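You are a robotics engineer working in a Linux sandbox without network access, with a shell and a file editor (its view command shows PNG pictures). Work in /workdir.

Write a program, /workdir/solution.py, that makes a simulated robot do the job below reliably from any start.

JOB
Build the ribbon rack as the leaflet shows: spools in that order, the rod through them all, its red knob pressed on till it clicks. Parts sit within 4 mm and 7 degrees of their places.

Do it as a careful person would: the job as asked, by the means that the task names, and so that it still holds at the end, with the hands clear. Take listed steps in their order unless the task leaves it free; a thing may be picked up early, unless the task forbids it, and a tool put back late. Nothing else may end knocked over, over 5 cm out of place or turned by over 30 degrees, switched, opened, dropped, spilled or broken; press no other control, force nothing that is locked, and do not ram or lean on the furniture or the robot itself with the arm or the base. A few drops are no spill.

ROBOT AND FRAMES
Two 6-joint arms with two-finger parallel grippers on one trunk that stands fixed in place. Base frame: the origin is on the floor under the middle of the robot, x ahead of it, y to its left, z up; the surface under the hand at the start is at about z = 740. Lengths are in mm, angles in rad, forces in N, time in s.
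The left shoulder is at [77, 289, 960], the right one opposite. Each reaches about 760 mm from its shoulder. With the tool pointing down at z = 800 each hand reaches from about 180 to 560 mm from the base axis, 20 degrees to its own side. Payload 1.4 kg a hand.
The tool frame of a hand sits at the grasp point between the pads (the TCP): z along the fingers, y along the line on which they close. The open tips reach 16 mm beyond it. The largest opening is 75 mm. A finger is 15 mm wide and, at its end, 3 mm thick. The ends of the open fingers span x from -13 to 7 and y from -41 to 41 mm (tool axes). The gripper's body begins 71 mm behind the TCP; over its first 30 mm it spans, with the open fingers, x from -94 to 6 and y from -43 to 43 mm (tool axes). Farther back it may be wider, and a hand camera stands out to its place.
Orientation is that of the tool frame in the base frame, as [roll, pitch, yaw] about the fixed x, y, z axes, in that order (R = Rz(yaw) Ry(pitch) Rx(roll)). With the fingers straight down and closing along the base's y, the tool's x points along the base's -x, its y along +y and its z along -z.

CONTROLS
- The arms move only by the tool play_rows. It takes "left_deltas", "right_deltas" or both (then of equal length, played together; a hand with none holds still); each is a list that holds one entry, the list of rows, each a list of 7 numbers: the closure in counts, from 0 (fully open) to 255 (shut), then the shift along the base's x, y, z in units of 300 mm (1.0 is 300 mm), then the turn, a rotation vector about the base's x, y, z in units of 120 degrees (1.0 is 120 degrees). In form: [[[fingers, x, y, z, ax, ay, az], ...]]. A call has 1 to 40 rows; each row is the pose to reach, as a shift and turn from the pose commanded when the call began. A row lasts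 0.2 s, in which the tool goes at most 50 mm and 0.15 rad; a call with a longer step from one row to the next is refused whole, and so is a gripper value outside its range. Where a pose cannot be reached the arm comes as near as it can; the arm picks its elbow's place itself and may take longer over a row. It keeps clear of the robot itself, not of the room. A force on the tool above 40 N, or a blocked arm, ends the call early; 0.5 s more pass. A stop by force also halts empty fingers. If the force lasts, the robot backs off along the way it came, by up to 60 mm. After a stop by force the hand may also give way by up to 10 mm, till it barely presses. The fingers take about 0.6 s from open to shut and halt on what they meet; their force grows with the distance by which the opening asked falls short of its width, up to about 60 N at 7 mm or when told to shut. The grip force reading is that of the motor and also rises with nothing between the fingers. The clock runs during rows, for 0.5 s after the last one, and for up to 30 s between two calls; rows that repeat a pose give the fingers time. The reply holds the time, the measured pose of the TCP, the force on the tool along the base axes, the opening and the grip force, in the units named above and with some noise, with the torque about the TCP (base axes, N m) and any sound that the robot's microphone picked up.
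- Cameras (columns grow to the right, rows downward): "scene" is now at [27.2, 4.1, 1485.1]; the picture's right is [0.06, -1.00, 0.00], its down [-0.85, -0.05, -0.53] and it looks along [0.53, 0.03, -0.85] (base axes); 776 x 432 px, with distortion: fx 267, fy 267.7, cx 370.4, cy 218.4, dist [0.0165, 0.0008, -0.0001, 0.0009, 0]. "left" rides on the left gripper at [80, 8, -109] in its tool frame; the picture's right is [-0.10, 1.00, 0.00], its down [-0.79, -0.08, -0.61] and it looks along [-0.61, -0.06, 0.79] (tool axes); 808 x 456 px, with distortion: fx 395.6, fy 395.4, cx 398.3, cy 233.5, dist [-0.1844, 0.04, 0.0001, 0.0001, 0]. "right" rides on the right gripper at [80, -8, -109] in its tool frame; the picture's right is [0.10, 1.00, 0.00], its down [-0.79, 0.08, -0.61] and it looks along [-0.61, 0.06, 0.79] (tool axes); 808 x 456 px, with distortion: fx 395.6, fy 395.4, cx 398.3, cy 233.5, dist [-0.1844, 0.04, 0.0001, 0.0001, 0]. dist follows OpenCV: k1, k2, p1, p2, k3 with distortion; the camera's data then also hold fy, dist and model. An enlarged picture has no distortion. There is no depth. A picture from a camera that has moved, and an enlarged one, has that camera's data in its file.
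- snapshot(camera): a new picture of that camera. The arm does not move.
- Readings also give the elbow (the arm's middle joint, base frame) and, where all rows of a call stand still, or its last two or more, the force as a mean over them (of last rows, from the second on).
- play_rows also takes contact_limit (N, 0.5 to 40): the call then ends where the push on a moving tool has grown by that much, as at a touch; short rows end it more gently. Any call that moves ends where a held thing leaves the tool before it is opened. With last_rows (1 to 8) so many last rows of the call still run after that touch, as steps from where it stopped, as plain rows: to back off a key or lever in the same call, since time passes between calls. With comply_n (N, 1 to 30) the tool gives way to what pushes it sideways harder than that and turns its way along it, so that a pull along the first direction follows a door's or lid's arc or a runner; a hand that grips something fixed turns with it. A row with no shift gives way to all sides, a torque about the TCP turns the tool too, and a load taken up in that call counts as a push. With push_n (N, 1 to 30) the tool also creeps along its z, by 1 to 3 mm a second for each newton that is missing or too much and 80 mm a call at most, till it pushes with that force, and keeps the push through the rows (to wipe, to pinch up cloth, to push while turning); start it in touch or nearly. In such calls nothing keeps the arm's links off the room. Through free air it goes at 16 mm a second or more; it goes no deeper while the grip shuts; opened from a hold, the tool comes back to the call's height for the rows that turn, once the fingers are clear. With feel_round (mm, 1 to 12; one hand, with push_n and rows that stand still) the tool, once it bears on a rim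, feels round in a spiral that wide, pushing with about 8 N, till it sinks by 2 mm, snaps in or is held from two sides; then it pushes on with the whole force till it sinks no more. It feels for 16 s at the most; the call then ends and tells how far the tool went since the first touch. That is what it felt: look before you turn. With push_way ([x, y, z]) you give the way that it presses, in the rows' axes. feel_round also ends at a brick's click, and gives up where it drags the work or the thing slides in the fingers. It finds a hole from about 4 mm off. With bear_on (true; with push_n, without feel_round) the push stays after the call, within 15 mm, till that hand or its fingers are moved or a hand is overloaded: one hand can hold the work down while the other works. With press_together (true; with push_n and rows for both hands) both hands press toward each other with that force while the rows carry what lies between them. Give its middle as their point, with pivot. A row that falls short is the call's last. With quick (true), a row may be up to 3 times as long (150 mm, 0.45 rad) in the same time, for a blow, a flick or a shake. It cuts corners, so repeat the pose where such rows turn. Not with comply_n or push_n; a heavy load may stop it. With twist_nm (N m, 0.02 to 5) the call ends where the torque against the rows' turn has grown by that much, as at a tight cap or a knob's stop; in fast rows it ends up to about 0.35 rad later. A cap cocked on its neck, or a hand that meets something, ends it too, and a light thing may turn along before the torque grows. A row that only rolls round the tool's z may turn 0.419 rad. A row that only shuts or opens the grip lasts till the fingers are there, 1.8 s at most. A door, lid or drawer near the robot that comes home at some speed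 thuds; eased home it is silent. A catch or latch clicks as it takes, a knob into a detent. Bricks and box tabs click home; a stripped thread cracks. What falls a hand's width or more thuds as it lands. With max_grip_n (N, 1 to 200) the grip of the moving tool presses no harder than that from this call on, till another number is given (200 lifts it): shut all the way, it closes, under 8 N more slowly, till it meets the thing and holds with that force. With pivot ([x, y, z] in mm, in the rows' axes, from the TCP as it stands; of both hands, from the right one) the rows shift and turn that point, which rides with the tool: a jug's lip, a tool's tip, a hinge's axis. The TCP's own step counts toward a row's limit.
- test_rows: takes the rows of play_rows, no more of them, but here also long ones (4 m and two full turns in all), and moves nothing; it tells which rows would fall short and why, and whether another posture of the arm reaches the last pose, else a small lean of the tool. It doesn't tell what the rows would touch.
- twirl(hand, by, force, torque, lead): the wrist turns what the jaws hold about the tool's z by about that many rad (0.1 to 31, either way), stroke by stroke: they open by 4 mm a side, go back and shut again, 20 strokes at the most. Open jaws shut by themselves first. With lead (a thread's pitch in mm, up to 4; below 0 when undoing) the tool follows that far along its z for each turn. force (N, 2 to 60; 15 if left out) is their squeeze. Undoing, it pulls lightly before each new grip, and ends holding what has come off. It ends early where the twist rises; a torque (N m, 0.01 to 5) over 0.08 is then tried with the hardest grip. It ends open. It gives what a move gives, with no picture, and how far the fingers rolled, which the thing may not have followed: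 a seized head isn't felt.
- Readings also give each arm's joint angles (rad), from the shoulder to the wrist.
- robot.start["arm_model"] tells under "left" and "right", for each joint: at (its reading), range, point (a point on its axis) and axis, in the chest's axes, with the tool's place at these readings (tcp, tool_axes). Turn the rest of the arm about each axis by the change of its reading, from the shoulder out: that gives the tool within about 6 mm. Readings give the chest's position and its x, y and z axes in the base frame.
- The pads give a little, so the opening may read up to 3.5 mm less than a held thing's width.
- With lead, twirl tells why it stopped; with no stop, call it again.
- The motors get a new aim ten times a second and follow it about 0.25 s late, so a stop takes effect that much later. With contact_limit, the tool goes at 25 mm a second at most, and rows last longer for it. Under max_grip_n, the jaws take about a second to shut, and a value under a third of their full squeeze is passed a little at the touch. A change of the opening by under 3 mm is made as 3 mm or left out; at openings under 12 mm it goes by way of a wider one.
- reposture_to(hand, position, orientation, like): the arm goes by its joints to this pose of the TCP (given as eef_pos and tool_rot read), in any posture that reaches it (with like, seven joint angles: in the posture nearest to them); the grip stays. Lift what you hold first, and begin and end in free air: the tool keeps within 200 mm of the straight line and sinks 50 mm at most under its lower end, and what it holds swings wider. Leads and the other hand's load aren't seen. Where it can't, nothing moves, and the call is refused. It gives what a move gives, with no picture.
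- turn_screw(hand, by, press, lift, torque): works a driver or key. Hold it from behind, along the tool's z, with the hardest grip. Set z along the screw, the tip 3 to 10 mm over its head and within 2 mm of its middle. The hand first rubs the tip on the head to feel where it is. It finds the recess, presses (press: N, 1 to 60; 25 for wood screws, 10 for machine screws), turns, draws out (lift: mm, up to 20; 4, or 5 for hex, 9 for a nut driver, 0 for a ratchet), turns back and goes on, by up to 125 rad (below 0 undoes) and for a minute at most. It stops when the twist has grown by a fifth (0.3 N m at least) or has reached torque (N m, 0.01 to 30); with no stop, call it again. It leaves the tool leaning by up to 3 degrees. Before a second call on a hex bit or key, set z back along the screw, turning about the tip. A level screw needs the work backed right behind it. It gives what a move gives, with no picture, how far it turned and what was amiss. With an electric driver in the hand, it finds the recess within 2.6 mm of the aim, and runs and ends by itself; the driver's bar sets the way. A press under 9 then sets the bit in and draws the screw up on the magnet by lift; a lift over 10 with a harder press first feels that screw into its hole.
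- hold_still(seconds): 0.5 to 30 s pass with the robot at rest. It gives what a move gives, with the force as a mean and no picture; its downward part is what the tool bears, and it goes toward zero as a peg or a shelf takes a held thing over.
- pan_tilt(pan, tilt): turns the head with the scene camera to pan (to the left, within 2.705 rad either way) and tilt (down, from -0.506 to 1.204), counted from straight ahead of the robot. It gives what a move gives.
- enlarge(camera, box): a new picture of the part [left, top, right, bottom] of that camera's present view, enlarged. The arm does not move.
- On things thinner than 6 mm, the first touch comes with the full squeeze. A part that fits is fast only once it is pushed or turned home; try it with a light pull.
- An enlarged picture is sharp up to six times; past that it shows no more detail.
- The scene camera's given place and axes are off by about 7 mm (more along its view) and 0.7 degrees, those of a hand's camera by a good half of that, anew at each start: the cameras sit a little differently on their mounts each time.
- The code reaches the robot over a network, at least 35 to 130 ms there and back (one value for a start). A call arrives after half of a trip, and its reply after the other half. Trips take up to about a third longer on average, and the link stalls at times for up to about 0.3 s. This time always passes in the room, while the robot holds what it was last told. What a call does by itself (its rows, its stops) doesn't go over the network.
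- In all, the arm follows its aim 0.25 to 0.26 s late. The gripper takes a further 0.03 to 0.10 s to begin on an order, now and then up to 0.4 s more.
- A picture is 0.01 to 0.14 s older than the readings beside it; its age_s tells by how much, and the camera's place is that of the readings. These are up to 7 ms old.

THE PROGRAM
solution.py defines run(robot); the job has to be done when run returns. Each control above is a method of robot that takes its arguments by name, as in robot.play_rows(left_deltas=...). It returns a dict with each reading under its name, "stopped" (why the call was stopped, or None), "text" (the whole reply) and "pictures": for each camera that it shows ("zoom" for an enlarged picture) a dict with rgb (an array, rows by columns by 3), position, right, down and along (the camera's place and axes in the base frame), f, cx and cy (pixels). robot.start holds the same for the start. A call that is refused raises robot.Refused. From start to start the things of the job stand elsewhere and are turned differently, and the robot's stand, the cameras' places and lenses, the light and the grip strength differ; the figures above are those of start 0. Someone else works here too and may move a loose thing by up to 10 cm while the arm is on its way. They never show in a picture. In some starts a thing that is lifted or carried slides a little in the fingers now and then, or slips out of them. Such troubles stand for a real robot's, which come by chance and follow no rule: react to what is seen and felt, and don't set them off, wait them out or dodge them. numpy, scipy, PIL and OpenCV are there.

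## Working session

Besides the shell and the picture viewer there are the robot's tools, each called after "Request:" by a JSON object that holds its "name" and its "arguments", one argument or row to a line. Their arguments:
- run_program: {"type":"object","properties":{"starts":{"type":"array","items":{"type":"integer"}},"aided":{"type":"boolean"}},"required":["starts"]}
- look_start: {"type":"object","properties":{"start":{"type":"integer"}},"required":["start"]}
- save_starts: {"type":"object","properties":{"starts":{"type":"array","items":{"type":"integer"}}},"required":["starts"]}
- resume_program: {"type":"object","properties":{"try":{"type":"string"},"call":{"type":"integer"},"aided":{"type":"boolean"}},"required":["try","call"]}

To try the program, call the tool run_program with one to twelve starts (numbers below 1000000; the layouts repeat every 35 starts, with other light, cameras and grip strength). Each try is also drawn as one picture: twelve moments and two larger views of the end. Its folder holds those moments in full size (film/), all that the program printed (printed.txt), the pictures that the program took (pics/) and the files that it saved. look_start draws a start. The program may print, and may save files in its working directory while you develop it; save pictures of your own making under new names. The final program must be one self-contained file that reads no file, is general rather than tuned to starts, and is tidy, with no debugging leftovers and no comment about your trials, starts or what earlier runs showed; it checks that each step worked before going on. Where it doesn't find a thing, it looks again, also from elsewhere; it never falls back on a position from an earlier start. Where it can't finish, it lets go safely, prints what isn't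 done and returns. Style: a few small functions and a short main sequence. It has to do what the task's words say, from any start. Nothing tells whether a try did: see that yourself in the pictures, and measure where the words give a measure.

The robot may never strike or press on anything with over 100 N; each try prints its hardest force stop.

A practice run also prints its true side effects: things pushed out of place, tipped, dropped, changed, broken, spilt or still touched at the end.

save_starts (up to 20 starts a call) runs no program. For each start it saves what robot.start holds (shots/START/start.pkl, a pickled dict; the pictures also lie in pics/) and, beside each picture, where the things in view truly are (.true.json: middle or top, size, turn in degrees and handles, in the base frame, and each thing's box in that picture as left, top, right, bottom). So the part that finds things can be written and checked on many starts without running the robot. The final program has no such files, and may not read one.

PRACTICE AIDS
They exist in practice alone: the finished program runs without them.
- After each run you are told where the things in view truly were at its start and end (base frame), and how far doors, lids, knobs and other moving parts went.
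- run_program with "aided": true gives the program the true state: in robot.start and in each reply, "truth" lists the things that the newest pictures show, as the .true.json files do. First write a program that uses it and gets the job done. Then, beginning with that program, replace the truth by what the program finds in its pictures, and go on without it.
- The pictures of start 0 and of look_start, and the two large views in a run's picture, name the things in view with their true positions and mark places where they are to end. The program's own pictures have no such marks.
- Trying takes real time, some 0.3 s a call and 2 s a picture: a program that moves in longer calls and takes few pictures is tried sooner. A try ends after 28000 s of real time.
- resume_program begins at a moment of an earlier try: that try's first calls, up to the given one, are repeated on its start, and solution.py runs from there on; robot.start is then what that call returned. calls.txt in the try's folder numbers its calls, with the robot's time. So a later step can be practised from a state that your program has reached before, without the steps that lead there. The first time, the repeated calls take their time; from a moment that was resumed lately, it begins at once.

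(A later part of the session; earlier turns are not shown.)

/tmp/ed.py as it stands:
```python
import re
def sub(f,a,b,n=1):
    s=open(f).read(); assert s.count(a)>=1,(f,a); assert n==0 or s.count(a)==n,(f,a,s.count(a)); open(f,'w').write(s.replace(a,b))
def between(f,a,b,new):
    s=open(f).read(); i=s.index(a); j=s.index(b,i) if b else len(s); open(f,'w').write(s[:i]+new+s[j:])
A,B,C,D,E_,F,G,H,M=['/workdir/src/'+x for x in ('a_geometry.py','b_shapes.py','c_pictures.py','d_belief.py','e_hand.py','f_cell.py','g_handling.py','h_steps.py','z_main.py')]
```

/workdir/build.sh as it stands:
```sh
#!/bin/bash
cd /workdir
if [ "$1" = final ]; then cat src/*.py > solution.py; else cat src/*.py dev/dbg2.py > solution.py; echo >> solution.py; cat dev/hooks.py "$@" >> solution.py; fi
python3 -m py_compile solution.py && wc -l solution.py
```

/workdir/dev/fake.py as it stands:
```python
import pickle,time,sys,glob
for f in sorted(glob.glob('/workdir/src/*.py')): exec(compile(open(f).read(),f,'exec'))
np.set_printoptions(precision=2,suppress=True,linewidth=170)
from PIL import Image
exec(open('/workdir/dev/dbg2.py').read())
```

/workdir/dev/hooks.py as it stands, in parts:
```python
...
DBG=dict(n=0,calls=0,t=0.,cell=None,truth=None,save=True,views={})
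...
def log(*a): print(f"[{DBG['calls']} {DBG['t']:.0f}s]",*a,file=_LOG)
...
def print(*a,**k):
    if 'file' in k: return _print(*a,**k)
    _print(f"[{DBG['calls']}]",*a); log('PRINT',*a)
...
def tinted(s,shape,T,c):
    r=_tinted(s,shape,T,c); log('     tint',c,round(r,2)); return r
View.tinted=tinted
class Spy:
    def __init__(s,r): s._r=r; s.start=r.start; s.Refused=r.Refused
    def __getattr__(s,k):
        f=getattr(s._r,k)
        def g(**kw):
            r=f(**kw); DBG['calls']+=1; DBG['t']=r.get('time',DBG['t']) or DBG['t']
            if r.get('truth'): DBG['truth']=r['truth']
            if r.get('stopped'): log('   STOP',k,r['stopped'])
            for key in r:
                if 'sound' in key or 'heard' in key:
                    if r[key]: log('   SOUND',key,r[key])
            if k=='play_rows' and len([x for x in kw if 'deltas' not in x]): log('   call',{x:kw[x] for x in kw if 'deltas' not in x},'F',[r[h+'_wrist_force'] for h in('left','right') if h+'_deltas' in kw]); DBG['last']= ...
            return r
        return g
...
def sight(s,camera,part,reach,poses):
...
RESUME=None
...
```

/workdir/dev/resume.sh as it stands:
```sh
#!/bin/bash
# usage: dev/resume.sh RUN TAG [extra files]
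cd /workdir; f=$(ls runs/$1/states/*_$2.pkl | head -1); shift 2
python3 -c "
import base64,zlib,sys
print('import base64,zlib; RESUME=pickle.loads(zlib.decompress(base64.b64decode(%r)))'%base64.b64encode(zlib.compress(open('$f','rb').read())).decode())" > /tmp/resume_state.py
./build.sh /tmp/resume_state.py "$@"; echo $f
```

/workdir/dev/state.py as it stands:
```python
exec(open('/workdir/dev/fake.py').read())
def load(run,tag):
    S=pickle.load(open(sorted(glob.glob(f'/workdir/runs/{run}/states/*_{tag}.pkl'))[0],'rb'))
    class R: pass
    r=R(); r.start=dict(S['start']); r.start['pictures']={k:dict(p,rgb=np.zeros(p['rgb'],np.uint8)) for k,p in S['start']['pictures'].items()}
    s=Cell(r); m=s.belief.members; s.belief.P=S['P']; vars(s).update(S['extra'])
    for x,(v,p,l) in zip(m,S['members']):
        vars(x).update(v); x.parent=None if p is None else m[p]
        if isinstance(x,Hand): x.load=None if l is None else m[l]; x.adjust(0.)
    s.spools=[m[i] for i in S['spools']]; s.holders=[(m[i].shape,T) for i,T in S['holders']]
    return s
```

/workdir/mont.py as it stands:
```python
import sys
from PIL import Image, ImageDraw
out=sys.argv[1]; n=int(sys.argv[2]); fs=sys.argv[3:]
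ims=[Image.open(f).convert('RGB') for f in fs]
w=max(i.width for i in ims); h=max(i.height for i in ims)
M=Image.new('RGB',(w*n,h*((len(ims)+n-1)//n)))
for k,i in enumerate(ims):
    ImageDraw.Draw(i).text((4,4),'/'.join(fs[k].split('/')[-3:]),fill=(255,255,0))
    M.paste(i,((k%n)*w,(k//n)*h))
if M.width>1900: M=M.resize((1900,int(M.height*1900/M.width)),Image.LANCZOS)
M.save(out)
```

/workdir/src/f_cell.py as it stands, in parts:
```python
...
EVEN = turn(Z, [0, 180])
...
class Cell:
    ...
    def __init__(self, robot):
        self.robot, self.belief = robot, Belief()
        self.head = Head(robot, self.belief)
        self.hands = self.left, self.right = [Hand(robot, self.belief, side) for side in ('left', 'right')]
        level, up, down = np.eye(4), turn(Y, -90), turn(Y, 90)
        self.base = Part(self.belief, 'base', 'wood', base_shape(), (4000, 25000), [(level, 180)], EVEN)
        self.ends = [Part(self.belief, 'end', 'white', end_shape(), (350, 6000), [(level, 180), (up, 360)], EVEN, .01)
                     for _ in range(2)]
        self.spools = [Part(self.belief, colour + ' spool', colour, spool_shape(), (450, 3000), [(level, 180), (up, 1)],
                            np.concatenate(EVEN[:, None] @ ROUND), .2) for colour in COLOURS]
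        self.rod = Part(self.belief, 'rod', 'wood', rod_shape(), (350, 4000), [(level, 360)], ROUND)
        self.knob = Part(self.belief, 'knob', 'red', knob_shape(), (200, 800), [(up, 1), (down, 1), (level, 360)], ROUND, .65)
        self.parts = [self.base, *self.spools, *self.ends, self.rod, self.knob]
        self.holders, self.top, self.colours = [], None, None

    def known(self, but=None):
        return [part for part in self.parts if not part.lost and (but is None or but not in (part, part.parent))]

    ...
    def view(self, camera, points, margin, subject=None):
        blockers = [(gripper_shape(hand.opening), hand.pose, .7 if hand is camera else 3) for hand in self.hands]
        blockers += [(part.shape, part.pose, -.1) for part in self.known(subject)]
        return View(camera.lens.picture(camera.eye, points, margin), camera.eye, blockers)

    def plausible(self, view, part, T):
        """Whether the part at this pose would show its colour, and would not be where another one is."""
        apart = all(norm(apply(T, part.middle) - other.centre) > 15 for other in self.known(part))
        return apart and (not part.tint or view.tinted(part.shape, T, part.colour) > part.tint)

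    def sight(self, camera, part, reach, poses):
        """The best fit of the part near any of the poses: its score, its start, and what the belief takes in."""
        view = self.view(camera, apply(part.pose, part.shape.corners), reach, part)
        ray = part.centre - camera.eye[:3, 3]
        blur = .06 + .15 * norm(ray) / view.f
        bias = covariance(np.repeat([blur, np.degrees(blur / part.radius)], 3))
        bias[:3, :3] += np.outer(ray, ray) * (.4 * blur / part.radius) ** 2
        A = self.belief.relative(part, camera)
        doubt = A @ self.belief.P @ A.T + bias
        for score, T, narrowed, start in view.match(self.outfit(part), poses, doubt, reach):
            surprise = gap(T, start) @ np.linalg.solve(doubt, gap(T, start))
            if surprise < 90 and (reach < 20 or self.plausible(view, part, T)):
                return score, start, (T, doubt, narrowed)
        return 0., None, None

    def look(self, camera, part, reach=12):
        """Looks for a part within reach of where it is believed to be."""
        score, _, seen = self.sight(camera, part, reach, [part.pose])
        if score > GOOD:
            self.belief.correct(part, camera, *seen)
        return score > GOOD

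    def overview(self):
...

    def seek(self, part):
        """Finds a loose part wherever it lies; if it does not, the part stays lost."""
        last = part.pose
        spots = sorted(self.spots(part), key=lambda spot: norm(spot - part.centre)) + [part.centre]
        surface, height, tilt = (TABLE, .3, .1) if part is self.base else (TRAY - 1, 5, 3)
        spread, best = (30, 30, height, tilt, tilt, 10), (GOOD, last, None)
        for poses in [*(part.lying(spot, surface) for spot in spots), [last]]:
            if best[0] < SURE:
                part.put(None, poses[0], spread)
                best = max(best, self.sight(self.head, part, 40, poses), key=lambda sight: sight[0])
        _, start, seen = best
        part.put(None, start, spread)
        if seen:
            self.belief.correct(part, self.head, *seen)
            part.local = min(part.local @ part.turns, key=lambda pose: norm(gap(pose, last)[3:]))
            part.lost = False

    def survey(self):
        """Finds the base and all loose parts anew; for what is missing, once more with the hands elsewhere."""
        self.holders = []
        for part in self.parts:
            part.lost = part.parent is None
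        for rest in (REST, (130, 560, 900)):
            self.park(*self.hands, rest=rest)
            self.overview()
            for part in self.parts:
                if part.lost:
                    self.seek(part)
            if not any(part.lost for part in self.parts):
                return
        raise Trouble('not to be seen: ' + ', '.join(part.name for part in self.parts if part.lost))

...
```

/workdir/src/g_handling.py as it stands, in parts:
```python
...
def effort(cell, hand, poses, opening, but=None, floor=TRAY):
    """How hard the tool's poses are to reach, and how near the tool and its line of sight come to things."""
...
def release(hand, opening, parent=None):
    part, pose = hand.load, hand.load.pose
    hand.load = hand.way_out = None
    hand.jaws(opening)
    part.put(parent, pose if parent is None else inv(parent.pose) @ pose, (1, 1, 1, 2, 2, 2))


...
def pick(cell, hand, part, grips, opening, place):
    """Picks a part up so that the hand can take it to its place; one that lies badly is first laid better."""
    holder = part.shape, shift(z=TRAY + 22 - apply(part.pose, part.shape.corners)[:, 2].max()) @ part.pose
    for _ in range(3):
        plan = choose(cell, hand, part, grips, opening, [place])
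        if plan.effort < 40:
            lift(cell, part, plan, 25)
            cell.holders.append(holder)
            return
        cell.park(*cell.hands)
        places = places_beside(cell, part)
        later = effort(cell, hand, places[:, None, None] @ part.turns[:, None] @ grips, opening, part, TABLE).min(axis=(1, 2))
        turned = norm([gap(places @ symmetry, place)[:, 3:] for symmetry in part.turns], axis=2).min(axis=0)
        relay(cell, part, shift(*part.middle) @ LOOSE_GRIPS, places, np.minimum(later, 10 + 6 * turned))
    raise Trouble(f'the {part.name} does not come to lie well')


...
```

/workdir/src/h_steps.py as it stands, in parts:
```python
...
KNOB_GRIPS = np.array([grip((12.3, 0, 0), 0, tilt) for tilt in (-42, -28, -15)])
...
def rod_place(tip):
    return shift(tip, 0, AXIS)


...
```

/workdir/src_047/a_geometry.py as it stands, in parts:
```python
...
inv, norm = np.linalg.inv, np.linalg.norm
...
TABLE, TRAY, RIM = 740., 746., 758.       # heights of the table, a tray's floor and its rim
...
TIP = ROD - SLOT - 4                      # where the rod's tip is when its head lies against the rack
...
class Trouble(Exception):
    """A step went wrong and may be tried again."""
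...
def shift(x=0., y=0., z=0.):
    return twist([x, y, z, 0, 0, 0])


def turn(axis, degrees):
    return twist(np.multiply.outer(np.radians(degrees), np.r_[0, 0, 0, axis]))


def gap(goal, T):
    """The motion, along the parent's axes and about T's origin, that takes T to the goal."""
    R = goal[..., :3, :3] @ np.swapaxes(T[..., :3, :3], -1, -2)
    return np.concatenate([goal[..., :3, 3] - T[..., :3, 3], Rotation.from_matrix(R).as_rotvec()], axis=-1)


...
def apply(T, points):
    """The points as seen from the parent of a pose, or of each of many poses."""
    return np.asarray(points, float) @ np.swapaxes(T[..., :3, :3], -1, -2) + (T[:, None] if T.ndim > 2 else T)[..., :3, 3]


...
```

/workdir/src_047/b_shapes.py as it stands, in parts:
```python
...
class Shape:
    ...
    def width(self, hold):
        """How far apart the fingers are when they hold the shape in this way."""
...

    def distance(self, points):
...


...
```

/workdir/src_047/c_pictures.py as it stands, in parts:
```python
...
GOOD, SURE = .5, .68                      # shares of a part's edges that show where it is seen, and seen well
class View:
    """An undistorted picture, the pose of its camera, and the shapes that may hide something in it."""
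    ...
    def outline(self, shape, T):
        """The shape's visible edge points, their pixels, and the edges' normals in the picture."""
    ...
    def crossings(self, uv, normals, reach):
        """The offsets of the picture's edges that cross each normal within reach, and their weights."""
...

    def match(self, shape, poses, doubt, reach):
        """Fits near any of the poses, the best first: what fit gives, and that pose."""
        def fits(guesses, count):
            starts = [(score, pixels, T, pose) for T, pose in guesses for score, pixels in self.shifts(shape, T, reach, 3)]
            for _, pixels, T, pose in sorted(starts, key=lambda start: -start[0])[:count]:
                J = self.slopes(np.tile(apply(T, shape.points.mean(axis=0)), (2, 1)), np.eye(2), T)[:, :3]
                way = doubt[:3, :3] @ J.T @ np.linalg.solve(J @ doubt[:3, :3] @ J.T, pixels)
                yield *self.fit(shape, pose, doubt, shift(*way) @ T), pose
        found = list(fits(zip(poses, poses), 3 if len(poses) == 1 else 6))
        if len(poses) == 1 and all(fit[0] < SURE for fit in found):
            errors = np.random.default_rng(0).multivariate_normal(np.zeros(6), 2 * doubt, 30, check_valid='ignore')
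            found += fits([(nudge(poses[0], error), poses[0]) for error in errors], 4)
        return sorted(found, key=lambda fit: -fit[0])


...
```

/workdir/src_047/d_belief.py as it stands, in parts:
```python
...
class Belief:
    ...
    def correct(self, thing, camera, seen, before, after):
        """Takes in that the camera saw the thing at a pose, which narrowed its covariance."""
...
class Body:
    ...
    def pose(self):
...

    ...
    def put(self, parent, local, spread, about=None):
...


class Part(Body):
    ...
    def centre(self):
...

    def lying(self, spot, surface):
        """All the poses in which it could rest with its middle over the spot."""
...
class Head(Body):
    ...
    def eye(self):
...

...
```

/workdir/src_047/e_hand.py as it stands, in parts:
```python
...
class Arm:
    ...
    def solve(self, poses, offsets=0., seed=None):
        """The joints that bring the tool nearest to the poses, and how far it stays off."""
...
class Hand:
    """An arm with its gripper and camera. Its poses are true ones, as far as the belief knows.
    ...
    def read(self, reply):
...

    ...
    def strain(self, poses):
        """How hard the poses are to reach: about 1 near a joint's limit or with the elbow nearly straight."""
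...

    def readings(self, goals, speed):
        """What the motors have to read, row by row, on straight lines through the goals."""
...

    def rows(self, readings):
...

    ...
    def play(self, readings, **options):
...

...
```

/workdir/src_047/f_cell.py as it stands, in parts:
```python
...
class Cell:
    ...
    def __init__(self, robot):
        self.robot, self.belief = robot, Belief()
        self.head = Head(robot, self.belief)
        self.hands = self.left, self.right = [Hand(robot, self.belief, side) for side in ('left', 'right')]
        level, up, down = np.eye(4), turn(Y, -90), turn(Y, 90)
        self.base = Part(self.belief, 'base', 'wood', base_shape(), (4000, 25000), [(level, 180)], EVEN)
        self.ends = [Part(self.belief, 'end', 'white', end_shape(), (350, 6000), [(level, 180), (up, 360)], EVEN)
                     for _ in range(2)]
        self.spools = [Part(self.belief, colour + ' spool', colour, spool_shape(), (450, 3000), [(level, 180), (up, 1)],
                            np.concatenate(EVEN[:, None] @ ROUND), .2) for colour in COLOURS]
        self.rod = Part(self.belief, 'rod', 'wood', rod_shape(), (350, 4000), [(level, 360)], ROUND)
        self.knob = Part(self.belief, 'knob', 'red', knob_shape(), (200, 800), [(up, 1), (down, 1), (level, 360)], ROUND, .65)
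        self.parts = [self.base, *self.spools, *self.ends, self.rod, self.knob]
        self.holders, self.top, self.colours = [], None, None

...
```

```bash
cd /workdir && cat > /tmp/t4.py <<'EOF'
exec(open('/workdir/dev/state.py').read())
c=load('053_start66','fit_knob')
h=c.right
place=c.base.pose@rod_place(TIP+22)
print('drop',effort(c,h,place@KNOB_GRIPS,45,c.knob))
H=c.holders
for k in range(len(H)):
    c.holders=[H[k]]; print(k,H[k][1][:3,3],effort(c,h,place@KNOB_GRIPS,45,c.knob))
c.holders=H
print('pick',effort(c,h,c.knob.pose@c.knob.turns[:,None]@KNOB_GRIPS,45,c.knob,TRAY).min(0))
print(h.strain(place@KNOB_GRIPS))
EOF
python3 /tmp/t4.py; python3 mont.py /tmp/m.png 2 runs/053_start94/looks/0{59,64,66,67}.jpg | tail -1; python3 - <<'EOF'
import glob,re,collections
R=collections.defaultdict(list)
for f in glob.glob('/workdir/runs/053_*/log.txt'):
    t=None
    for l in open(f):
        m=re.search(r'tint white ([\d.]+)',l)
        if m: t=float(m.group(1))
        m=re.search(r'look (\d+) (\w+) end (\w+) ([-\d.]+)',l)
        if m:
            if t is not None and (m.group(3)=='ok' or t>.3): R[m.group(2),m.group(3)].append((t,float(m.group(4)),f[-15:-8],m.group(1)))
            t=None
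for k,v in R.items(): print(k,len(v),sorted(v)[:22])
EOF
```

```text
drop [ inf 0.31 0.42]
0 [515.13 -84.13 740.  ] [ inf 0.31 0.42]
1 [ 524.12 -146.11  739.99] [0.62 0.31 0.42]
2 [514.35 373.84 740.92] [0.62 0.31 0.42]
3 [375.54 464.19 740.9 ] [0.62 0.31 0.42]
4 [506.8  474.31 740.91] [0.62 0.31 0.42]
5 [382.74 362.68 740.89] [0.62 0.31 0.42]
6 [ 392.07 -236.76  757.15] [0.62 0.31 0.42]
pick [inf inf inf]
[0.03 0.05 0.1 ]
('head', 'ok') 40 [(0.22, 0.71, 'start76', '7'), (0.29, 0.64, 'start66', '10'), (0.4, 0.53, 'start94', '64'), (0.4, 0.54, 'start94', '107'), (0.4, 0.54, 'start94', '80'), (0.4, 0.54, 'start94', '93'), (0.41, 0.54, 'start94', '79'), (0.41, 0.55, 'start94', '67'), (0.43, 0.54, 'start94', '106'), (0.44, 0.53, 'start94', '92'), (0.44, 0.54, 'start94', '77'), (0.44, 0.54, 'start94', '90'), (0.44, 0.56, 'start94', '66'), (0.52, 0.7, 'start60', '9'), (0.7, 0.79, 'start76', '6'), (0.73, 0.69, 'start97', '9'), (0.77, 0.68, 'start60', '12'), (0.82, 0.67, 'start81', '7'), (0.83, 0.77, 'start97', '6'), (0.85, 0.74, 'start70', '11'), (0.85, 0.83, 'start70', '8'), (0.86, 0.79, 'start66', '6')]
('right', 'ok') 24 [(0.73, 0.7, 'start81', '34'), (0.73, 0.84, 'start85', '61'), (0.74, 0.8, 'start66', '44'), (0.76, 0.79, 'start70', '54'), (0.76, 0.83, 'start85', '39'), (0.77, 0.81, 'start70', '29'), (0.77, 0.83, 'start66', '26'), (0.79, 0.73, 'start97', '47'), (0.79, 0.8, 'start69', '50'), (0.8, 0.83, 'start75', '56'), (0.8, 0.84, 'start97', '28'), (0.84, 0.72, 'start82', '28'), (0.85, 0.83, 'start75', '33'), (0.86, 0.8, 'start69', '28'), (0.86, 0.82, 'start76', '22'), (0.87, 0.74, 'start82', '50'), (0.88, 0.74, 'start60', '40'), (0.89, 0.74, 'start60', '62'), (0.89, 0.82, 'start84', '27'), (0.89, 0.85, 'start94', '24'), (0.93, 0.63, 'start81', '62'), (0.93, 0.81, 'start94',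 '53')]
('head', 'FAIL') 13 [(0.32, 0.27, 'start60', '7'), (0.33, 0.28, 'start81', '8'), (0.37, 0.27, 'start60', '11'), (0.46, 0.42, 'start94', '103'), (0.5, 0.81, 'start81', '13'), (0.54, 0.3, 'start97', '8'), (0.55, 0.31, 'start94', '7'), (0.56, 0.27, 'start94', '91'), (0.59, 0.31, 'start66', '8'), (0.6, 0.27, 'start94', '78'), (0.6, 0.28, 'start94', '65'), (0.61, 0.27, 'start94', '104'), (0.61, 0.3, 'start81', '14')]
```

View /tmp/m.png

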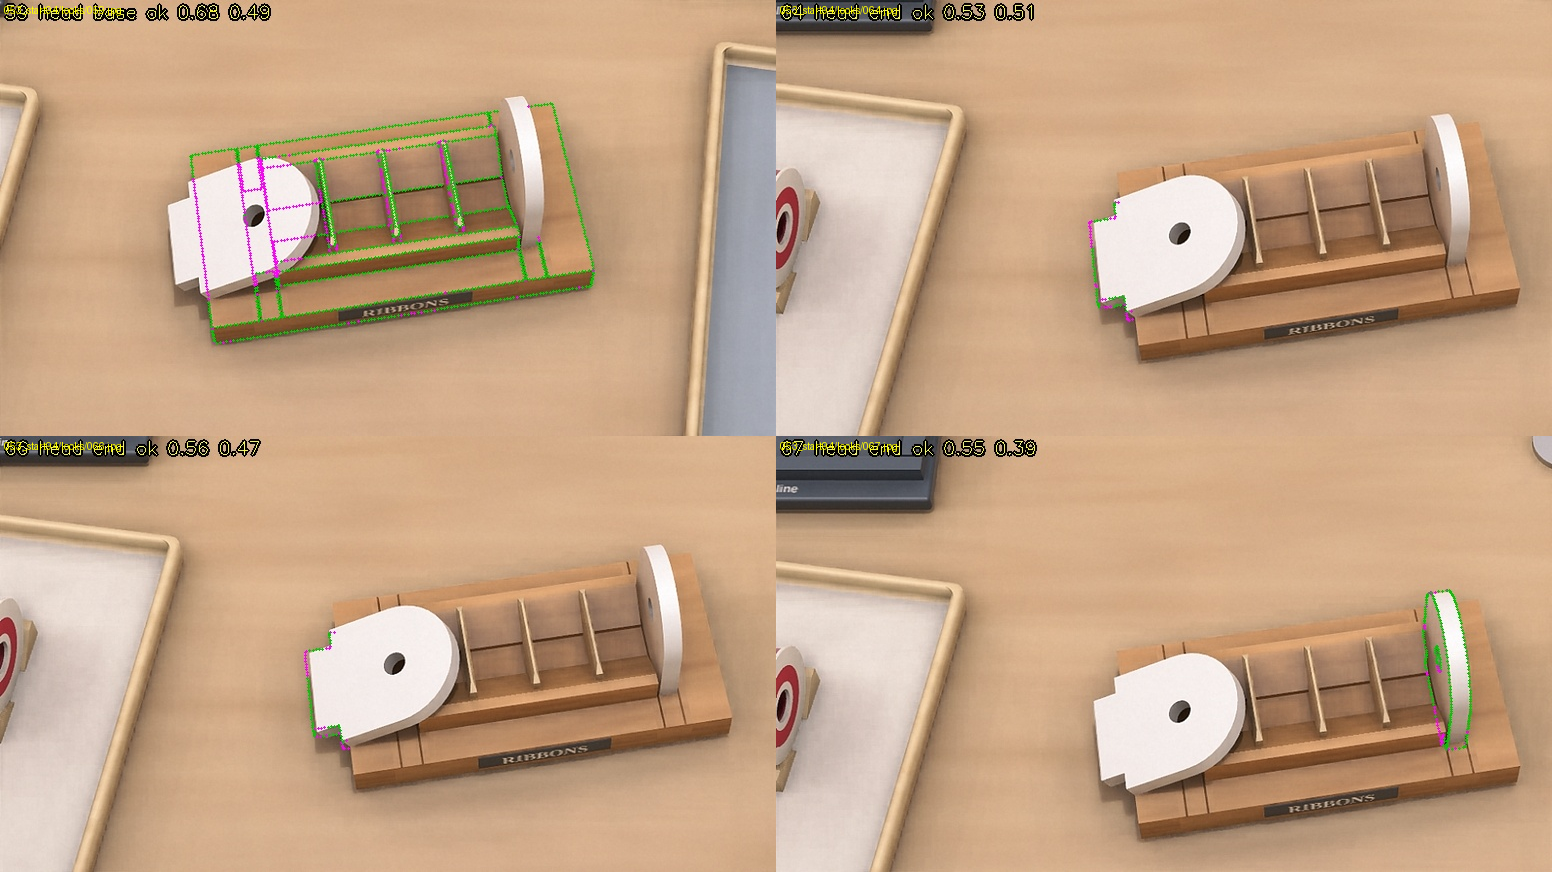

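```bash
cd /workdir && python3 mont.py /tmp/m.png 2 runs/053_start76/looks/007.jpg runs/053_start66/looks/010.jpg runs/053_start60/looks/009.jpg runs/053_start81/looks/013.jpg | tail -1; echo "full runs:" $(grep -l "inspect" runs/*/log.txt | wc -l) "all:" $(ls runs/*/log.txt | wc -l); grep -H "left the tool" runs/*/log.txt | cut -c1-110; grep -H SLID runs/05[23]*/log.txt | cut -c1-110 | head -50
```

```text
full runs: 65 all: 98
runs/038_start27/log.txt:[51 65s]    STOP play_rows stopped in row 4 (right hand): the held thing left the too
runs/053_start94/log.txt:[132 177s]    STOP play_rows stopped in row 17 (right hand): the held thing left the 
runs/052_start44/log.txt:[377 453s]    SLID rod [-0.6  2.2  0.5 -0.5  0.3 -0.6]
runs/052_start44/log.txt:[378 453s]    SLID rod [ 0.8 -2.2 -0.1  0.6 -0.   0.7]
runs/052_start44/log.txt:[396 468s]    SLID rod [-1.1  2.6 -1.7 -0.7 -0.9 -0.7]
runs/052_start44/log.txt:[398 468s]    SLID rod [-1.3 -2.5 -1.3  0.5 -0.7  0.8]
runs/052_start59/log.txt:[177 235s]    SLID red spool [-0.9 -1.5 -1.1  0.1 -1.  -0.1]
runs/052_start59/log.txt:[412 521s]    SLID rod [-0.8  3.3  0.5 -0.8  0.1 -0.9]
runs/052_start59/log.txt:[413 521s]    SLID rod [ 0.7 -3.5 -0.1  0.8 -0.1  0.9]
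runs/052_start61/log.txt:[362 445s]    SLID rod [-0.8  3.1  0.1 -0.8  0.1 -0.9]
runs/052_start61/log.txt:[363 445s]    SLID rod [ 0.9 -3.7  0.   0.8  0.   0.9]
runs/052_start62/log.txt:[173 237s]    SLID end [ 0.5  0.1 -0.2  0.5  3.  -0.3]
runs/052_start62/log.txt:[174 237s]    SLID end [-2.1 -0.5 -0.5 -0.6 -0.3  0.3]
runs/052_start62/log.txt:[382 483s]    SLID rod [-0.2  2.3  0.9 -0.6  0.4 -0.7]
runs/052_start62/log.txt:[383 483s]    SLID rod [ 0.4 -2.5 -0.9  0.5 -0.3  0.6]
runs/052_start62/log.txt:[404 505s]    SLID rod [ 1.3  1.6  1.2 -0.4  0.5 -0.4]
runs/052_start62/log.txt:[406 505s]    SLID rod [-1.  -1.8 -0.8  0.4 -0.5  0.5]
runs/052_start63/log.txt:[122 158s]    SLID end [ 3.1 -0.6  2.3 -1.   0.9 -0.7]
runs/052_start63/log.txt:[367 453s]    SLID rod [-1.   2.3  0.1 -0.5 -0.  -0.6]
runs/052_start63/log.txt:[368 453s]    SLID rod [ 0.8 -2.4 -0.1  0.6 -0.1  0.7]
runs/052_start64/log.txt:[108 144s]    SLID end [-0.4 -0.4  0.6  1.6 -2.4 -1.2]
runs/052_start64/log.txt:[154 200s]    SLID end [-1.2 -0.6  1.6  1.  -0.8 -0.7]
runs/052_start64/log.txt:[407 483s]    SLID rod [-0.4 -3.8  0.   0.  -0.  -0.2]
runs/052_start65/log.txt:[425 552s]    SLID rod [-0.8  3.  -0.  -0.7 -0.1 -0.8]
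runs/052_start65/log.txt:[426 552s]    SLID rod [ 1.2 -2.6  0.7  0.7  0.3  0.8]
runs/052_start67/log.txt:[79 115s]    SLID end [ 1.4  0.1  2.  -1.6  0.4  0.9]
runs/052_start67/log.txt:[124 172s]    SLID end [ 0.2 -0.4  2.   1.  -0.9 -1.1]
runs/052_start67/log.txt:[125 172s]    SLID end [ 2.   0.3  0.7 -1.2  0.6 -0.1]
runs/052_start67/log.txt:[357 453s]    SLID rod [-1.3  2.5 -0.6 -0.6 -0.5 -0.6]
runs/052_start67/log.txt:[358 453s]    SLID rod [ 1.2 -2.5  0.2  0.7  0.4  0.8]
runs/052_start68/log.txt:[101 136s]    SLID end [-2.2  0.1  0.1 -1.  -0.2  0.7]
runs/052_start68/log.txt:[405 486s]    SLID rod [ 1.9  0.9 -0.  -0.  -0.  -0.1]
runs/052_start68/log.txt:[420 511s]    SLID rod [-0.2  3.9  0.2 -1.   0.2 -1.1]
runs/052_start68/log.txt:[421 511s]    SLID rod [ 0.3 -3.9 -0.4  0.8 -0.2  1. ]
runs/052_start69/log.txt:[74 109s]    SLID base [-0.2  0.7  3.5  0.2 -0.4  0.1]
runs/052_start69/log.txt:[152 210s]    SLID end [-0.1  1.4  1.4 -2.   0.4 -0.5]
runs/052_start69/log.txt:[386 482s]    SLID rod [ 3.3 -0.2 -2.8  0.1 -0.4  0.1]
runs/052_start69/log.txt:[391 491s]    SLID rod [ 2.4  0.8  0.   0.  -0.   0.1]
runs/052_start69/log.txt:[408 516s]    SLID rod [-2.2  2.2 -0.9 -0.5 -0.5 -0.6]
runs/052_start69/log.txt:[409 516s]    SLID rod [ 2.2 -2.9  1.   0.6  0.5  0.6]
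runs/053_start60/log.txt:[113 152s]    SLID end [-0.2 -0.4  0.1  1.5 -3.  -1.6]
runs/053_start60/log.txt:[159 208s]    SLID end [-0.5 -0.3  1.1  1.6 -2.7 -1.1]
runs/053_start60/log.txt:[403 500s]    SLID rod [ 0.4  3.1  0.9 -0.8  0.4 -0.9]
runs/053_start60/log.txt:[404 500s]    SLID rod [-0.8 -2.6 -0.8  0.8 -0.5  0.7]
runs/053_start60/log.txt:[430 527s]    SLID rod [ 1.2  1.5  1.  -0.4  0.5 -0.4]
runs/053_start66/log.txt:[369 464s]    SLID rod [-0.7  2.4  0.1 -0.6  0.  -0.7]
runs/053_start66/log.txt:[370 464s]    SLID rod [ 0.3 -3.1  0.1  0.6 -0.   0.7]
runs/053_start69/log.txt:[86 118s]    SLID end [ 1.8  0.4  1.  -1.4  0.3  1. ]
runs/053_start69/log.txt:[349 427s]    SLID rod [ 2.5  0.8  0.   0.  -0.   0.1]
runs/053_start69/log.txt:[364 451s]    SLID rod [-1.6  2.6 -0.7 -0.6 -0.4 -0.7]
runs/053_start69/log.txt:[365 451s]    SLID rod [ 0.8 -3.1  1.2  0.7  0.4  0.9]
runs/053_start70/log.txt:[81 111s]    SLID end [-1.9  0.6 -0.5 -0.8 -0.3  0.7]
```

View /tmp/m.png

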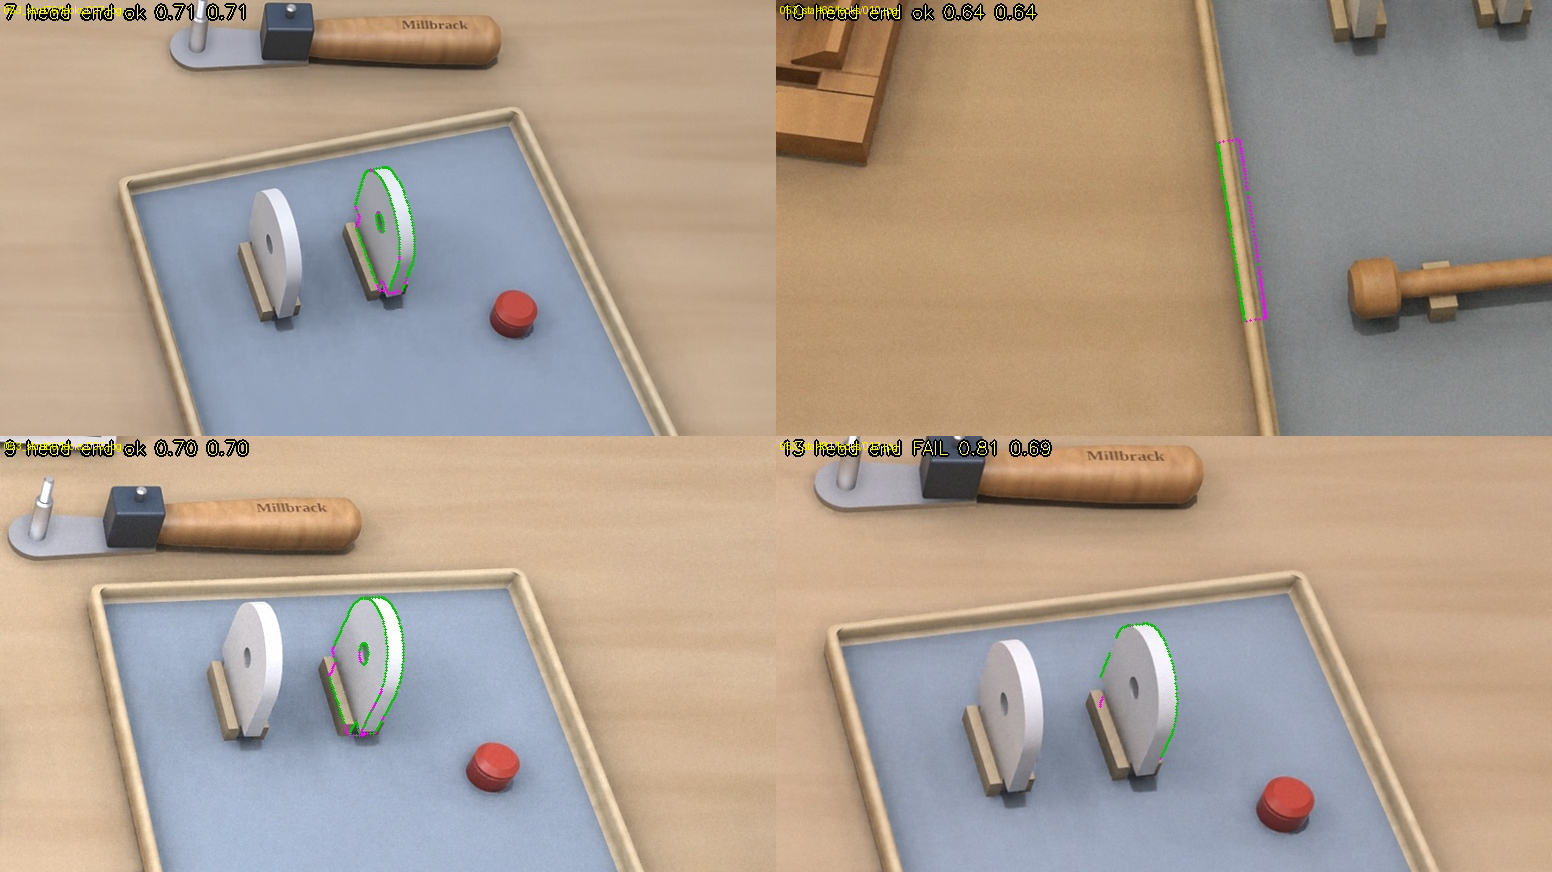

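```bash
cd /workdir && cat dev/drop.py; cat dev/dbg2.py; ls runs/053_start94/pics | tail -20; ls runs/053_start94/states; grep -n "" runs/053_start94/calls.txt | sed -n 128,150p | cut -c1-150
```

```text
# fault injection: DROPS = [(part name, height above the pick in mm or 'mid' / 'rack')]
_hmove=Hand.move
def _drop(s):
    log('INJECT drop',s.load.name,s.load.centre)
    c=s.closure; w=s.opening
    s.closure=255*(1-min(75,w+8)/75); s.robot.play_rows(**{s.side+'_deltas':s.rows([s.aim]*3)})
    s.robot.hold_still(seconds=.5); s.opening=0.
    n=s.load.name; release(s,40)
    raise Trouble(f'the {n} left the {s.side} hand')
def hmove(s,*goals,speed=30):
    if DROPS and s.load and DROPS[0][0] in s.load.name and s.opening>4:
        when=DROPS[0][1]
        if not isinstance(when,str):
            DROPS.pop(0); _hmove(s,shift(z=when)@s.pose,speed=12); _drop(s)
        if len(goals)>1:
            if when=='mid': DROPS.pop(0); _hmove(s,goals[0],nudge(goals[0],.5*gap(goals[-2],goals[0]))); _drop(s)
            if when=='tip':
                _,_,spot,yaw,tip=DROPS.pop(0); T=shift(*spot)@turn(Z,yaw)@turn(Y,tip)
                G=carrying(s,T); _hmove(s,goals[0],shift(z=CLEAR-G[2,3])@G,G); _drop(s)
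            if when=='rack': DROPS.pop(0); _hmove(s,*goals); _drop(s)
    return _hmove(s,*goals,speed=speed)
Hand.move=hmove
def overlay(view,shape,T,label=''):
    im=view.rgb.copy()
    P,uv,n=view.outline(shape,T)
    if len(P):
        off,w=view.crossings(uv,n,3); ok=(w*np.exp(-.5*off**2)).max(axis=1)>.3
        for (u,v),o in zip(uv,ok): cv2.circle(im,(int(round(u)),int(round(v))),1,(0,200,0) if o else (255,0,255),-1)
    cv2.putText(im,label,(4,18),0,.6,(0,0,0),3); cv2.putText(im,label,(4,18),0,.6,(255,255,0),1)
    return im
def sheet(ims,n,out,maxw=1800):
    from PIL import Image
    h=max(i.shape[0] for i in ims); w=max(i.shape[1] for i in ims)
    M=np.zeros((h*((len(ims)+n-1)//n),w*n,3),np.uint8)
    for k,i in enumerate(ims): M[(k//n)*h:(k//n)*h+i.shape[0],(k%n)*w:(k%n)*w+i.shape[1]]=i
    M=Image.fromarray(M)
    if M.width>maxw: M=M.resize((maxw,int(M.height*maxw/M.width)),Image.LANCZOS)
    M.save(out)
227_zoom.json
227_zoom.png
228_zoom.json
228_zoom.png
229_zoom.json
229_zoom.png
230_zoom.json
230_zoom.png
231_zoom.json
231_zoom.png
232_zoom.json
232_zoom.png
233_zoom.json
233_zoom.png
234_zoom.json
234_zoom.png
235_zoom.json
235_zoom.png
241_scene.json
241_scene.png
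000_get_ready.pkl
007_survey.pkl
019_study_base.pkl
036_set_base.pkl
059_fit_end1.pkl
117_fit_end-1.pkl
208_empty_hands.pkl
128:128 169.0 s enlarge
129:129 170.2 s play_rows
130:130 171.3 s hold_still
131:131 172.8 s play_rows
132:132 176.8 s play_rows
133:133 177.8 s play_rows
134:134 178.8 s play_rows
135:135 180.1 s play_rows
136:136 181.2 s hold_still
137:137 186.7 s play_rows
138:138 186.8 s enlarge
139:139 187.0 s enlarge
140:140 188.1 s enlarge
141:141 189.2 s enlarge
142:142 189.7 s enlarge
143:143 190.2 s enlarge
144:144 190.8 s enlarge
145:145 191.4 s enlarge
146:146 192.1 s enlarge
147:147 192.6 s enlarge
148:148 193.3 s enlarge
149:149 194.0 s enlarge
150:150 194.6 s enlarge
```

```bash
cd /workdir && cat > /tmp/e1.py <<'EOF'
exec(open('/tmp/ed.py').read())
sub(F,"[(level, 180), (up, 360)], EVEN, .01)","[(level, 180), (up, 360)], EVEN)")
sub(G,"shift(z=TRAY + 22 -","shift(z=TRAY + 16 -")
sub(C,'''    def match(self''','''    def pinned(self, shape, T):
        """The share of the shape's edges that match, in the direction in which the fewest do."""
        _, uv, normals = self.outline(shape, T)
        offsets, weights = self.crossings(uv, normals, 3)
        found = normals.T * (weights * np.exp(-.5 * offsets ** 2)).max(axis=1) @ normals
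        return np.linalg.eigvals(np.linalg.solve(normals.T @ normals + np.eye(2), found)).real.min()

    def match(self''')
sub(F,'''        """Whether the part at this pose would show its colour, and would not be where another one is."""
        apart = all(norm(apply(T, part.middle) - other.centre) > 15 for other in self.known(part))
        return apart and (not part.tint or view.tinted(part.shape, T, part.colour) > part.tint)
''','''        """Whether the part at this pose would show its colour and all its sides, and would not be where another one is."""
        apart = all(norm(apply(T, part.middle) - other.centre) > 15 for other in self.known(part))
        return apart and view.pinned(part.shape, T) > .0 and view.tinted(part.shape, T, part.colour) >= part.tint
''')
sub(F,"if surprise < 90 and (reach < 20","if score > GOOD and surprise < 90 and (reach < 20")
sub(F,'''        score, _, seen = self.sight(camera, part, reach, [part.pose])
        if score > GOOD:
            self.belief.correct(part, camera, *seen)
        return score > GOOD
''','''        seen = self.sight(camera, part, reach, [part.pose])[2]
        if seen:
            self.belief.correct(part, camera, *seen)
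        return bool(seen)
''')
between(F,'    def seek(','    def survey(','''    def guesses(self, part):
        """Sets of poses in which a loose part may lie, the likeliest first, each with its spread."""
        spots = sorted(self.spots(part), key=lambda spot: norm(spot - part.centre)) + [part.centre]
        if part is self.base:
            return [(part.lying(spot, TABLE), (30, 30, .3, .1, .1, 10)) for spot in spots]
        guesses = [(part.lying(spot, TRAY - 1), (30, 30, 5, 3, 3, 10)) for spot in spots] + [([part.pose], (30, 30, 5, 3, 3, 10))]
        for spot in spots:
            if self.base.shape.distance(apply(inv(self.base.pose), spot)) < 30:
                tilts = shift(*spot) @ np.concatenate([turn(X, [0, 20, -20]), turn(Y, [20, -20])]) @ shift(*-spot)
                guesses.append((np.concatenate(tilts[:, None] @ part.lying(spot, TABLE + 32)), (30, 30, 15, 12, 12, 10)))
        return guesses

    def seek(self, part):
        """Finds a loose part wherever it lies; if it does not, the part stays lost."""
        last, best = part.pose, (0., part.pose, None, (30, 30, 5, 3, 3, 10))
        for poses, spread in self.guesses(part):
            if best[0] < SURE:
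                part.put(None, poses[0], spread)
                found = *self.sight(self.head, part, 40, poses), spread
                best = found if found[0] > best[0] else best
        _, start, seen, spread = best
        part.put(None, start, spread)
        if seen:
            self.belief.correct(part, self.head, *seen)
            part.local = min(part.local @ part.turns, key=lambda pose: norm(gap(pose, last)[3:]))
            part.lost = False

''')
sub('/workdir/dev/hooks.py',"""class Spy:""","""_pinned=View.pinned
def pinned(s,shape,T):
    r=_pinned(s,shape,T); log('     pinned',round(r,2),len(s.outline(shape,T)[0])); return r
View.pinned=pinned
class Spy:""")
EOF
python3 /tmp/e1.py; cat > /tmp/y.py <<'EOF'
RESUME['tag']='fit_end-1'
_fe=fit_end
def fit_end(cell,side):
    if not DBG.get('sv'): DBG['sv']=1; raise Trouble('start')
    _fe(cell,side)
def fit_spool(*a): raise SystemExit
_run2=run
def run(robot):
    try: _run2(robot)
    except SystemExit: pass
EOF
dev/resume.sh 053_start94 empty_hands /tmp/y.py
```

```text
1602 solution.py
runs/053_start94/states/208_empty_hands.pkl
```

Request:
{"name": "resume_program", "arguments": {
  "try": "053_start94",
  "call": 208
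}}

```text
start 94: the program ran to its end; ended at 422 s after 80 calls; force stops 0; side effects: none; picture: runs/054_start94/film.png
truly, at the start (base frame, mm): ribbon rack base middle [374.0, 8.0, 759.0], turned 153.0 degrees; red ribbon spool middle [424.0, 243.0, 773.0], turned -8.0 degrees; yellow ribbon spool middle [310.0, 361.0, 773.0], turned -8.0 degrees; teal ribbon spool middle [438.0, 342.0, 773.0], turned -8.0 degrees; purple ribbon spool middle [295.0, 262.0, 773.0], turned -8.0 degrees; white rack end middle [436.0, -212.0, 781.0], turned -99.0 degrees; white rack end middle [427.0, -272.0, 781.0], turned -99.0 degrees; wooden ribbon rod middle [289.0, -245.0, 760.0], turned -96.0 degrees; red end knob middle [368.0, -323.0, 754.0], turned -99.0 degrees; ribbon spool tray middle [367.0, 302.0, 749.0], turned -98.0 degrees; ribbon rod tray middle [358.0, -256.0, 748.0], turned -99.0 degrees; iron type holder middle [590.0, 290.0, 750.0], turned -90.0 degrees; roller handle middle [590.0, -211.0, 765.0], turned -90.0 degrees
truly, at the end (base frame, mm): ribbon rack base middle [430.0, -3.0, 759.0], turned -81.0 degrees; red ribbon spool middle [424.0, 243.0, 773.0], turned -8.0 degrees; yellow ribbon spool middle [310.0, 361.0, 773.0], turned -8.0 degrees; teal ribbon spool middle [438.0, 342.0, 773.0], turned -8.0 degrees; purple ribbon spool middle [295.0, 262.0, 773.0], turned -8.0 degrees; white rack end middle [439.0, -62.0, 781.0], turned -81.0 degrees; white rack end middle [420.0, 55.0, 781.0], turned 99.0 degrees; wooden ribbon rod middle [289.0, -245.0, 760.0], turned -88.0 degrees; red end knob middle [368.0, -323.0, 754.0], turned -99.0 degrees; ribbon spool tray middle [367.0, 302.0, 749.0], turned -98.0 degrees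; iron type holder middle [590.0, 290.0, 750.0], turned -90.0 degrees; ribbon rod tray middle [358.0, -256.0, 748.0], turned -99.0 degrees; roller handle middle [590.0, -211.0, 765.0], turned -90.0 degrees; ribbon rack leaflet middle [806.0, 49.0, 873.0], turned -91.0 degrees
[208] Trouble: start.
```

```bash
cd /workdir && grep -v "tint" runs/054_start94/log.txt | grep -E "pinned|look|choose|PRINT|>>" | cut -c1-150 | sed -n 1,60p; cat > dev/drop2.py <<'EOF'
# fault injection: one drop per named part at a random point of its first carry
_hmove=Hand.move
def _drop(s):
    log('INJECT drop',s.load.name,s.load.centre); print('INJECT',s.load.name,s.load.centre.round())
    s.closure=255*(1-min(75,s.opening+6)/75); s.robot.play_rows(**{s.side+'_deltas':s.rows([s.aim]*3)})
    s.robot.hold_still(seconds=.5); s.opening=0.
    n=s.load.name; release(s,min(75,s.load.shape.width(inv(s.load.local))+15))
    raise Trouble(f'the {n} left the {s.side} hand')
def hmove(s,*goals,speed=30):
    if 'rng' not in DBG:
        DBG['rng']=np.random.default_rng(int(abs(s.mount[0,3])*1e6)); DBG['drops']=PLAN(DBG['rng'])
    D=DBG['drops']
    if s.load and len(goals)>2 and s.opening>4:
        for d in D:
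            if d[0] in s.load.name:
                d[1]-=1
                if d[1]==0:
                    rd=s.readings(goals,speed); k=DBG['rng'].integers(1,len(rd)+1)
                    for part in np.array_split(rd[:k],k//28+1): s.play(part)
                    _drop(s)
    return _hmove(s,*goals,speed=speed)
Hand.move=hmove
EOF
cat > /tmp/p.py <<'EOF'
def PLAN(r): return [['end',r.integers(1,3)],['spool',r.integers(1,5)]]
EOF
./build.sh dev/drop2.py /tmp/p.py
```

```text
[208 0s] PRINT Trouble: start.
[208 0s] >> get_clear
[212 314s]      pinned 0.48 1688
[212 314s]  look 1 head base ok 0.64 0.64 [23.7 16.   0.4  0.  -0.  -6.3] chi 2
[213 314s]      pinned 0.49 1688
[213 314s]  look 2 head base ok 0.65 0.65 [ 0.  -0.   0.3  0.  -0.  -2.2] chi 0
[214 314s]      pinned 0.73 544
[214 314s]  look 3 head red spool ok 0.76 0.76 [ -5.5 -12.   -3.5   0.5  -0.1   1.9] chi 1
[215 314s]      pinned 0.79 532
[215 314s]  look 4 head yellow spool ok 0.82 0.45 [ -3.8 -16.9  -4.3   0.6  -0.1   1.9] chi 1
[216 314s]      pinned 0.8 542
[216 314s]  look 5 head teal spool ok 0.81 0.81 [ -5.4 -15.5  -4.5   0.6  -0.1   1.8] chi 1
[217 314s]      pinned 0.8 534
[217 314s]  look 6 head purple spool ok 0.81 0.80 [ -4.1 -12.4  -3.7   0.6  -0.1   1.9] chi 1
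[218 314s]      pinned 0.34 82
[218 314s]  look 7 head end ok 0.53 0.43 [ 1.7  0.3  0.6 -0.1 -0.2  1.4] chi 0
[219 314s]  look 8 head end FAIL 0.28 0.27 [ 21.2 -12.   -3.6  -0.5   2.4   8. ] chi 2
[220 314s]      pinned 0.35 82
[220 314s]  look 9 head end ok 0.53 0.51 [ 0.2 -0.   1.3 -0.5 -0.4  1.7] chi 0
[221 314s]      pinned 0.36 82
[221 314s]  look 10 head end ok 0.55 0.54 [-0.7 -0.2  1.2 -0.3 -0.6 -0.1] chi 0
[222 314s]      pinned 0.92 250
[222 314s]  look 11 head end ok 0.95 0.95 [-2.  -5.7 -7.  -3.3 -4.5  1.8] chi 1
[223 314s]      pinned 0.6 336
[223 314s]  look 12 head rod ok 0.78 0.78 [ 1.2 -7.5  1.1  0.   0.   0.3] chi 0
[224 314s]      pinned 0.75 149
[224 314s]  look 13 head knob ok 0.82 0.64 [ 4.2 -4.2 -2.1  0.6  0.2 -0. ] chi 0
[224 314s] >> fit_end -1
[224 314s]   = choose ('right', 'end', inf, 'z', array([ 1.,  9., -4.]), 'yaw', -4, 'to', array([411.2,  63.4, 788.1]), array([  2., -10.,  -0.]))
[224 314s] >> relay end   
[224 314s]   = choose ('left', 'end', 23.59, 'z', array([ 1., -4., -9.]), 'yaw', -80, 'to', array([315. ,  39.3, 744. ]), array([-0.,  0., 10.]))
[224 314s]   = choose ('left', 'end', 26.5, 'z', array([ 1., -4., -9.]), 'yaw', -80, 'to', array([313.8,  39. , 744. ]), array([-0.,  0., 10.]))
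[224 314s]   = choose ('right', 'end', 4.58, 'z', array([-1.,  4., -9.]), 'yaw', 100, 'to', array([334.9, -72. , 782. ]), array([-5.,  9.,  0.]))
[224 314s]   = choose ('right', 'end', 7.83, 'z', array([-1.,  4., -9.]), 'yaw', 100, 'to', array([334.9, -72. , 782. ]), array([-5.,  9.,  0.]))
[224 314s] >> fetch right end  75
[228 348s]      pinned 0.92 274
[228 348s]  look 14 right end ok 0.93 0.41 [-1.1 -1.   3.7 -0.1  0.6 -0.1] chi 0
[230 350s]  look 15 right end ok 0.93 0.18 [-0.3 -0.2  0.3  0.1  0.1  0. ] chi 1
[232 352s]  look 16 right end ok 0.90 0.03 [-0.5 -0.1  0.1  0.1  0.   0. ] chi 1
[234 353s]  look 17 right end ok 0.88 -0.32 [-0.6  0.6  0.   0.1 -0.   0.1] chi 2
[240 367s]  look 18 right end ok 0.86 0.43 [-0.3 -0.3 -0.   0.  -0.1 -0. ] chi 0
[246 374s]  look 19 right end ok 0.88 0.34 [ 0.4  0.3 -4.9 -0.9  0.6 -0.1] chi 2
[248 379s]  look 20 head end ok 0.86 0.33 [ 1.9  2.2  0.1  0.6 -0.5 -0.6] chi 2
[248 379s]   = choose ('right', 'end', 0.84, 'z', array([ 4.,  2., -9.]), 'yaw', 28, 'to', array([411.2,  63.4, 788.1]), array([  2., -10.,  -0.]))
[248 379s] >> fetch right end  36
[252 386s]      pinned 0.73 247
[252 386s]  look 21 right end ok 0.88 0.21 [ 3.4  2.4  1.6  0.5 -0.3 -0.4] chi 1
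[254 387s]  look 22 right end ok 0.85 -0.08 [-0.4  0.2  0.3  0.1 -0.1 -0.1] chi 0
[256 389s]  look 23 right end ok 0.74 -0.48 [-0.5  0.5 -0.4  0.1 -0.1  0.1] chi 1
[262 400s]  look 24 left end ok 0.81 0.37 [-4.6  0.2 -3.9 -1.6 -0.2  0.5] chi 1
[263 400s]  look 25 right end ok 0.75 0.70 [-0.2  0.7 -0.3  1.3 -0.1 -0. ] chi 3
[264 400s]  look 26 left base ok 0.81 0.49 [ 1.9  2.1 -0.5  1.3 -0.8 -0.8] chi 6
[265 400s]  look 27 left end ok 0.81 0.81 [-0.1  0.2  0.1 -0.3 -0.1  0.1] chi 1
[266 400s]  look 28 right base ok 0.84 0.19 [ 0.1 -1.8  0.9 -0.7  0.1  0.3] chi 12
[267 400s]  look 29 right end ok 0.70 0.70 [-0.1  0.   0.1  0.3  0.   0. ] chi 2
[270 407s]  look 30 left base ok 0.80 0.80 [0.2 0.3 0.2 0.1 0.  0. ] chi 3
[271 407s]  look 31 left end ok 0.84 -0.03 [ 0.2  0.5  0.1 -0.1 -0.1  0.1] chi 1
[272 407s]  look 32 right base ok 0.84 0.44 [ 0.3 -0.1 -0.1 -0.1 -0.   0.1] chi 1
[273 407s]  look 33 right end ok 0.71 0.71 [-0.1  0.   0.1  0.3  0.   0. ] chi 3
[275 411s]  look 34 left base ok 0.80 0.80 [0.2 0.2 0.1 0.  0.  0. ] chi 3
1614 solution.py
```

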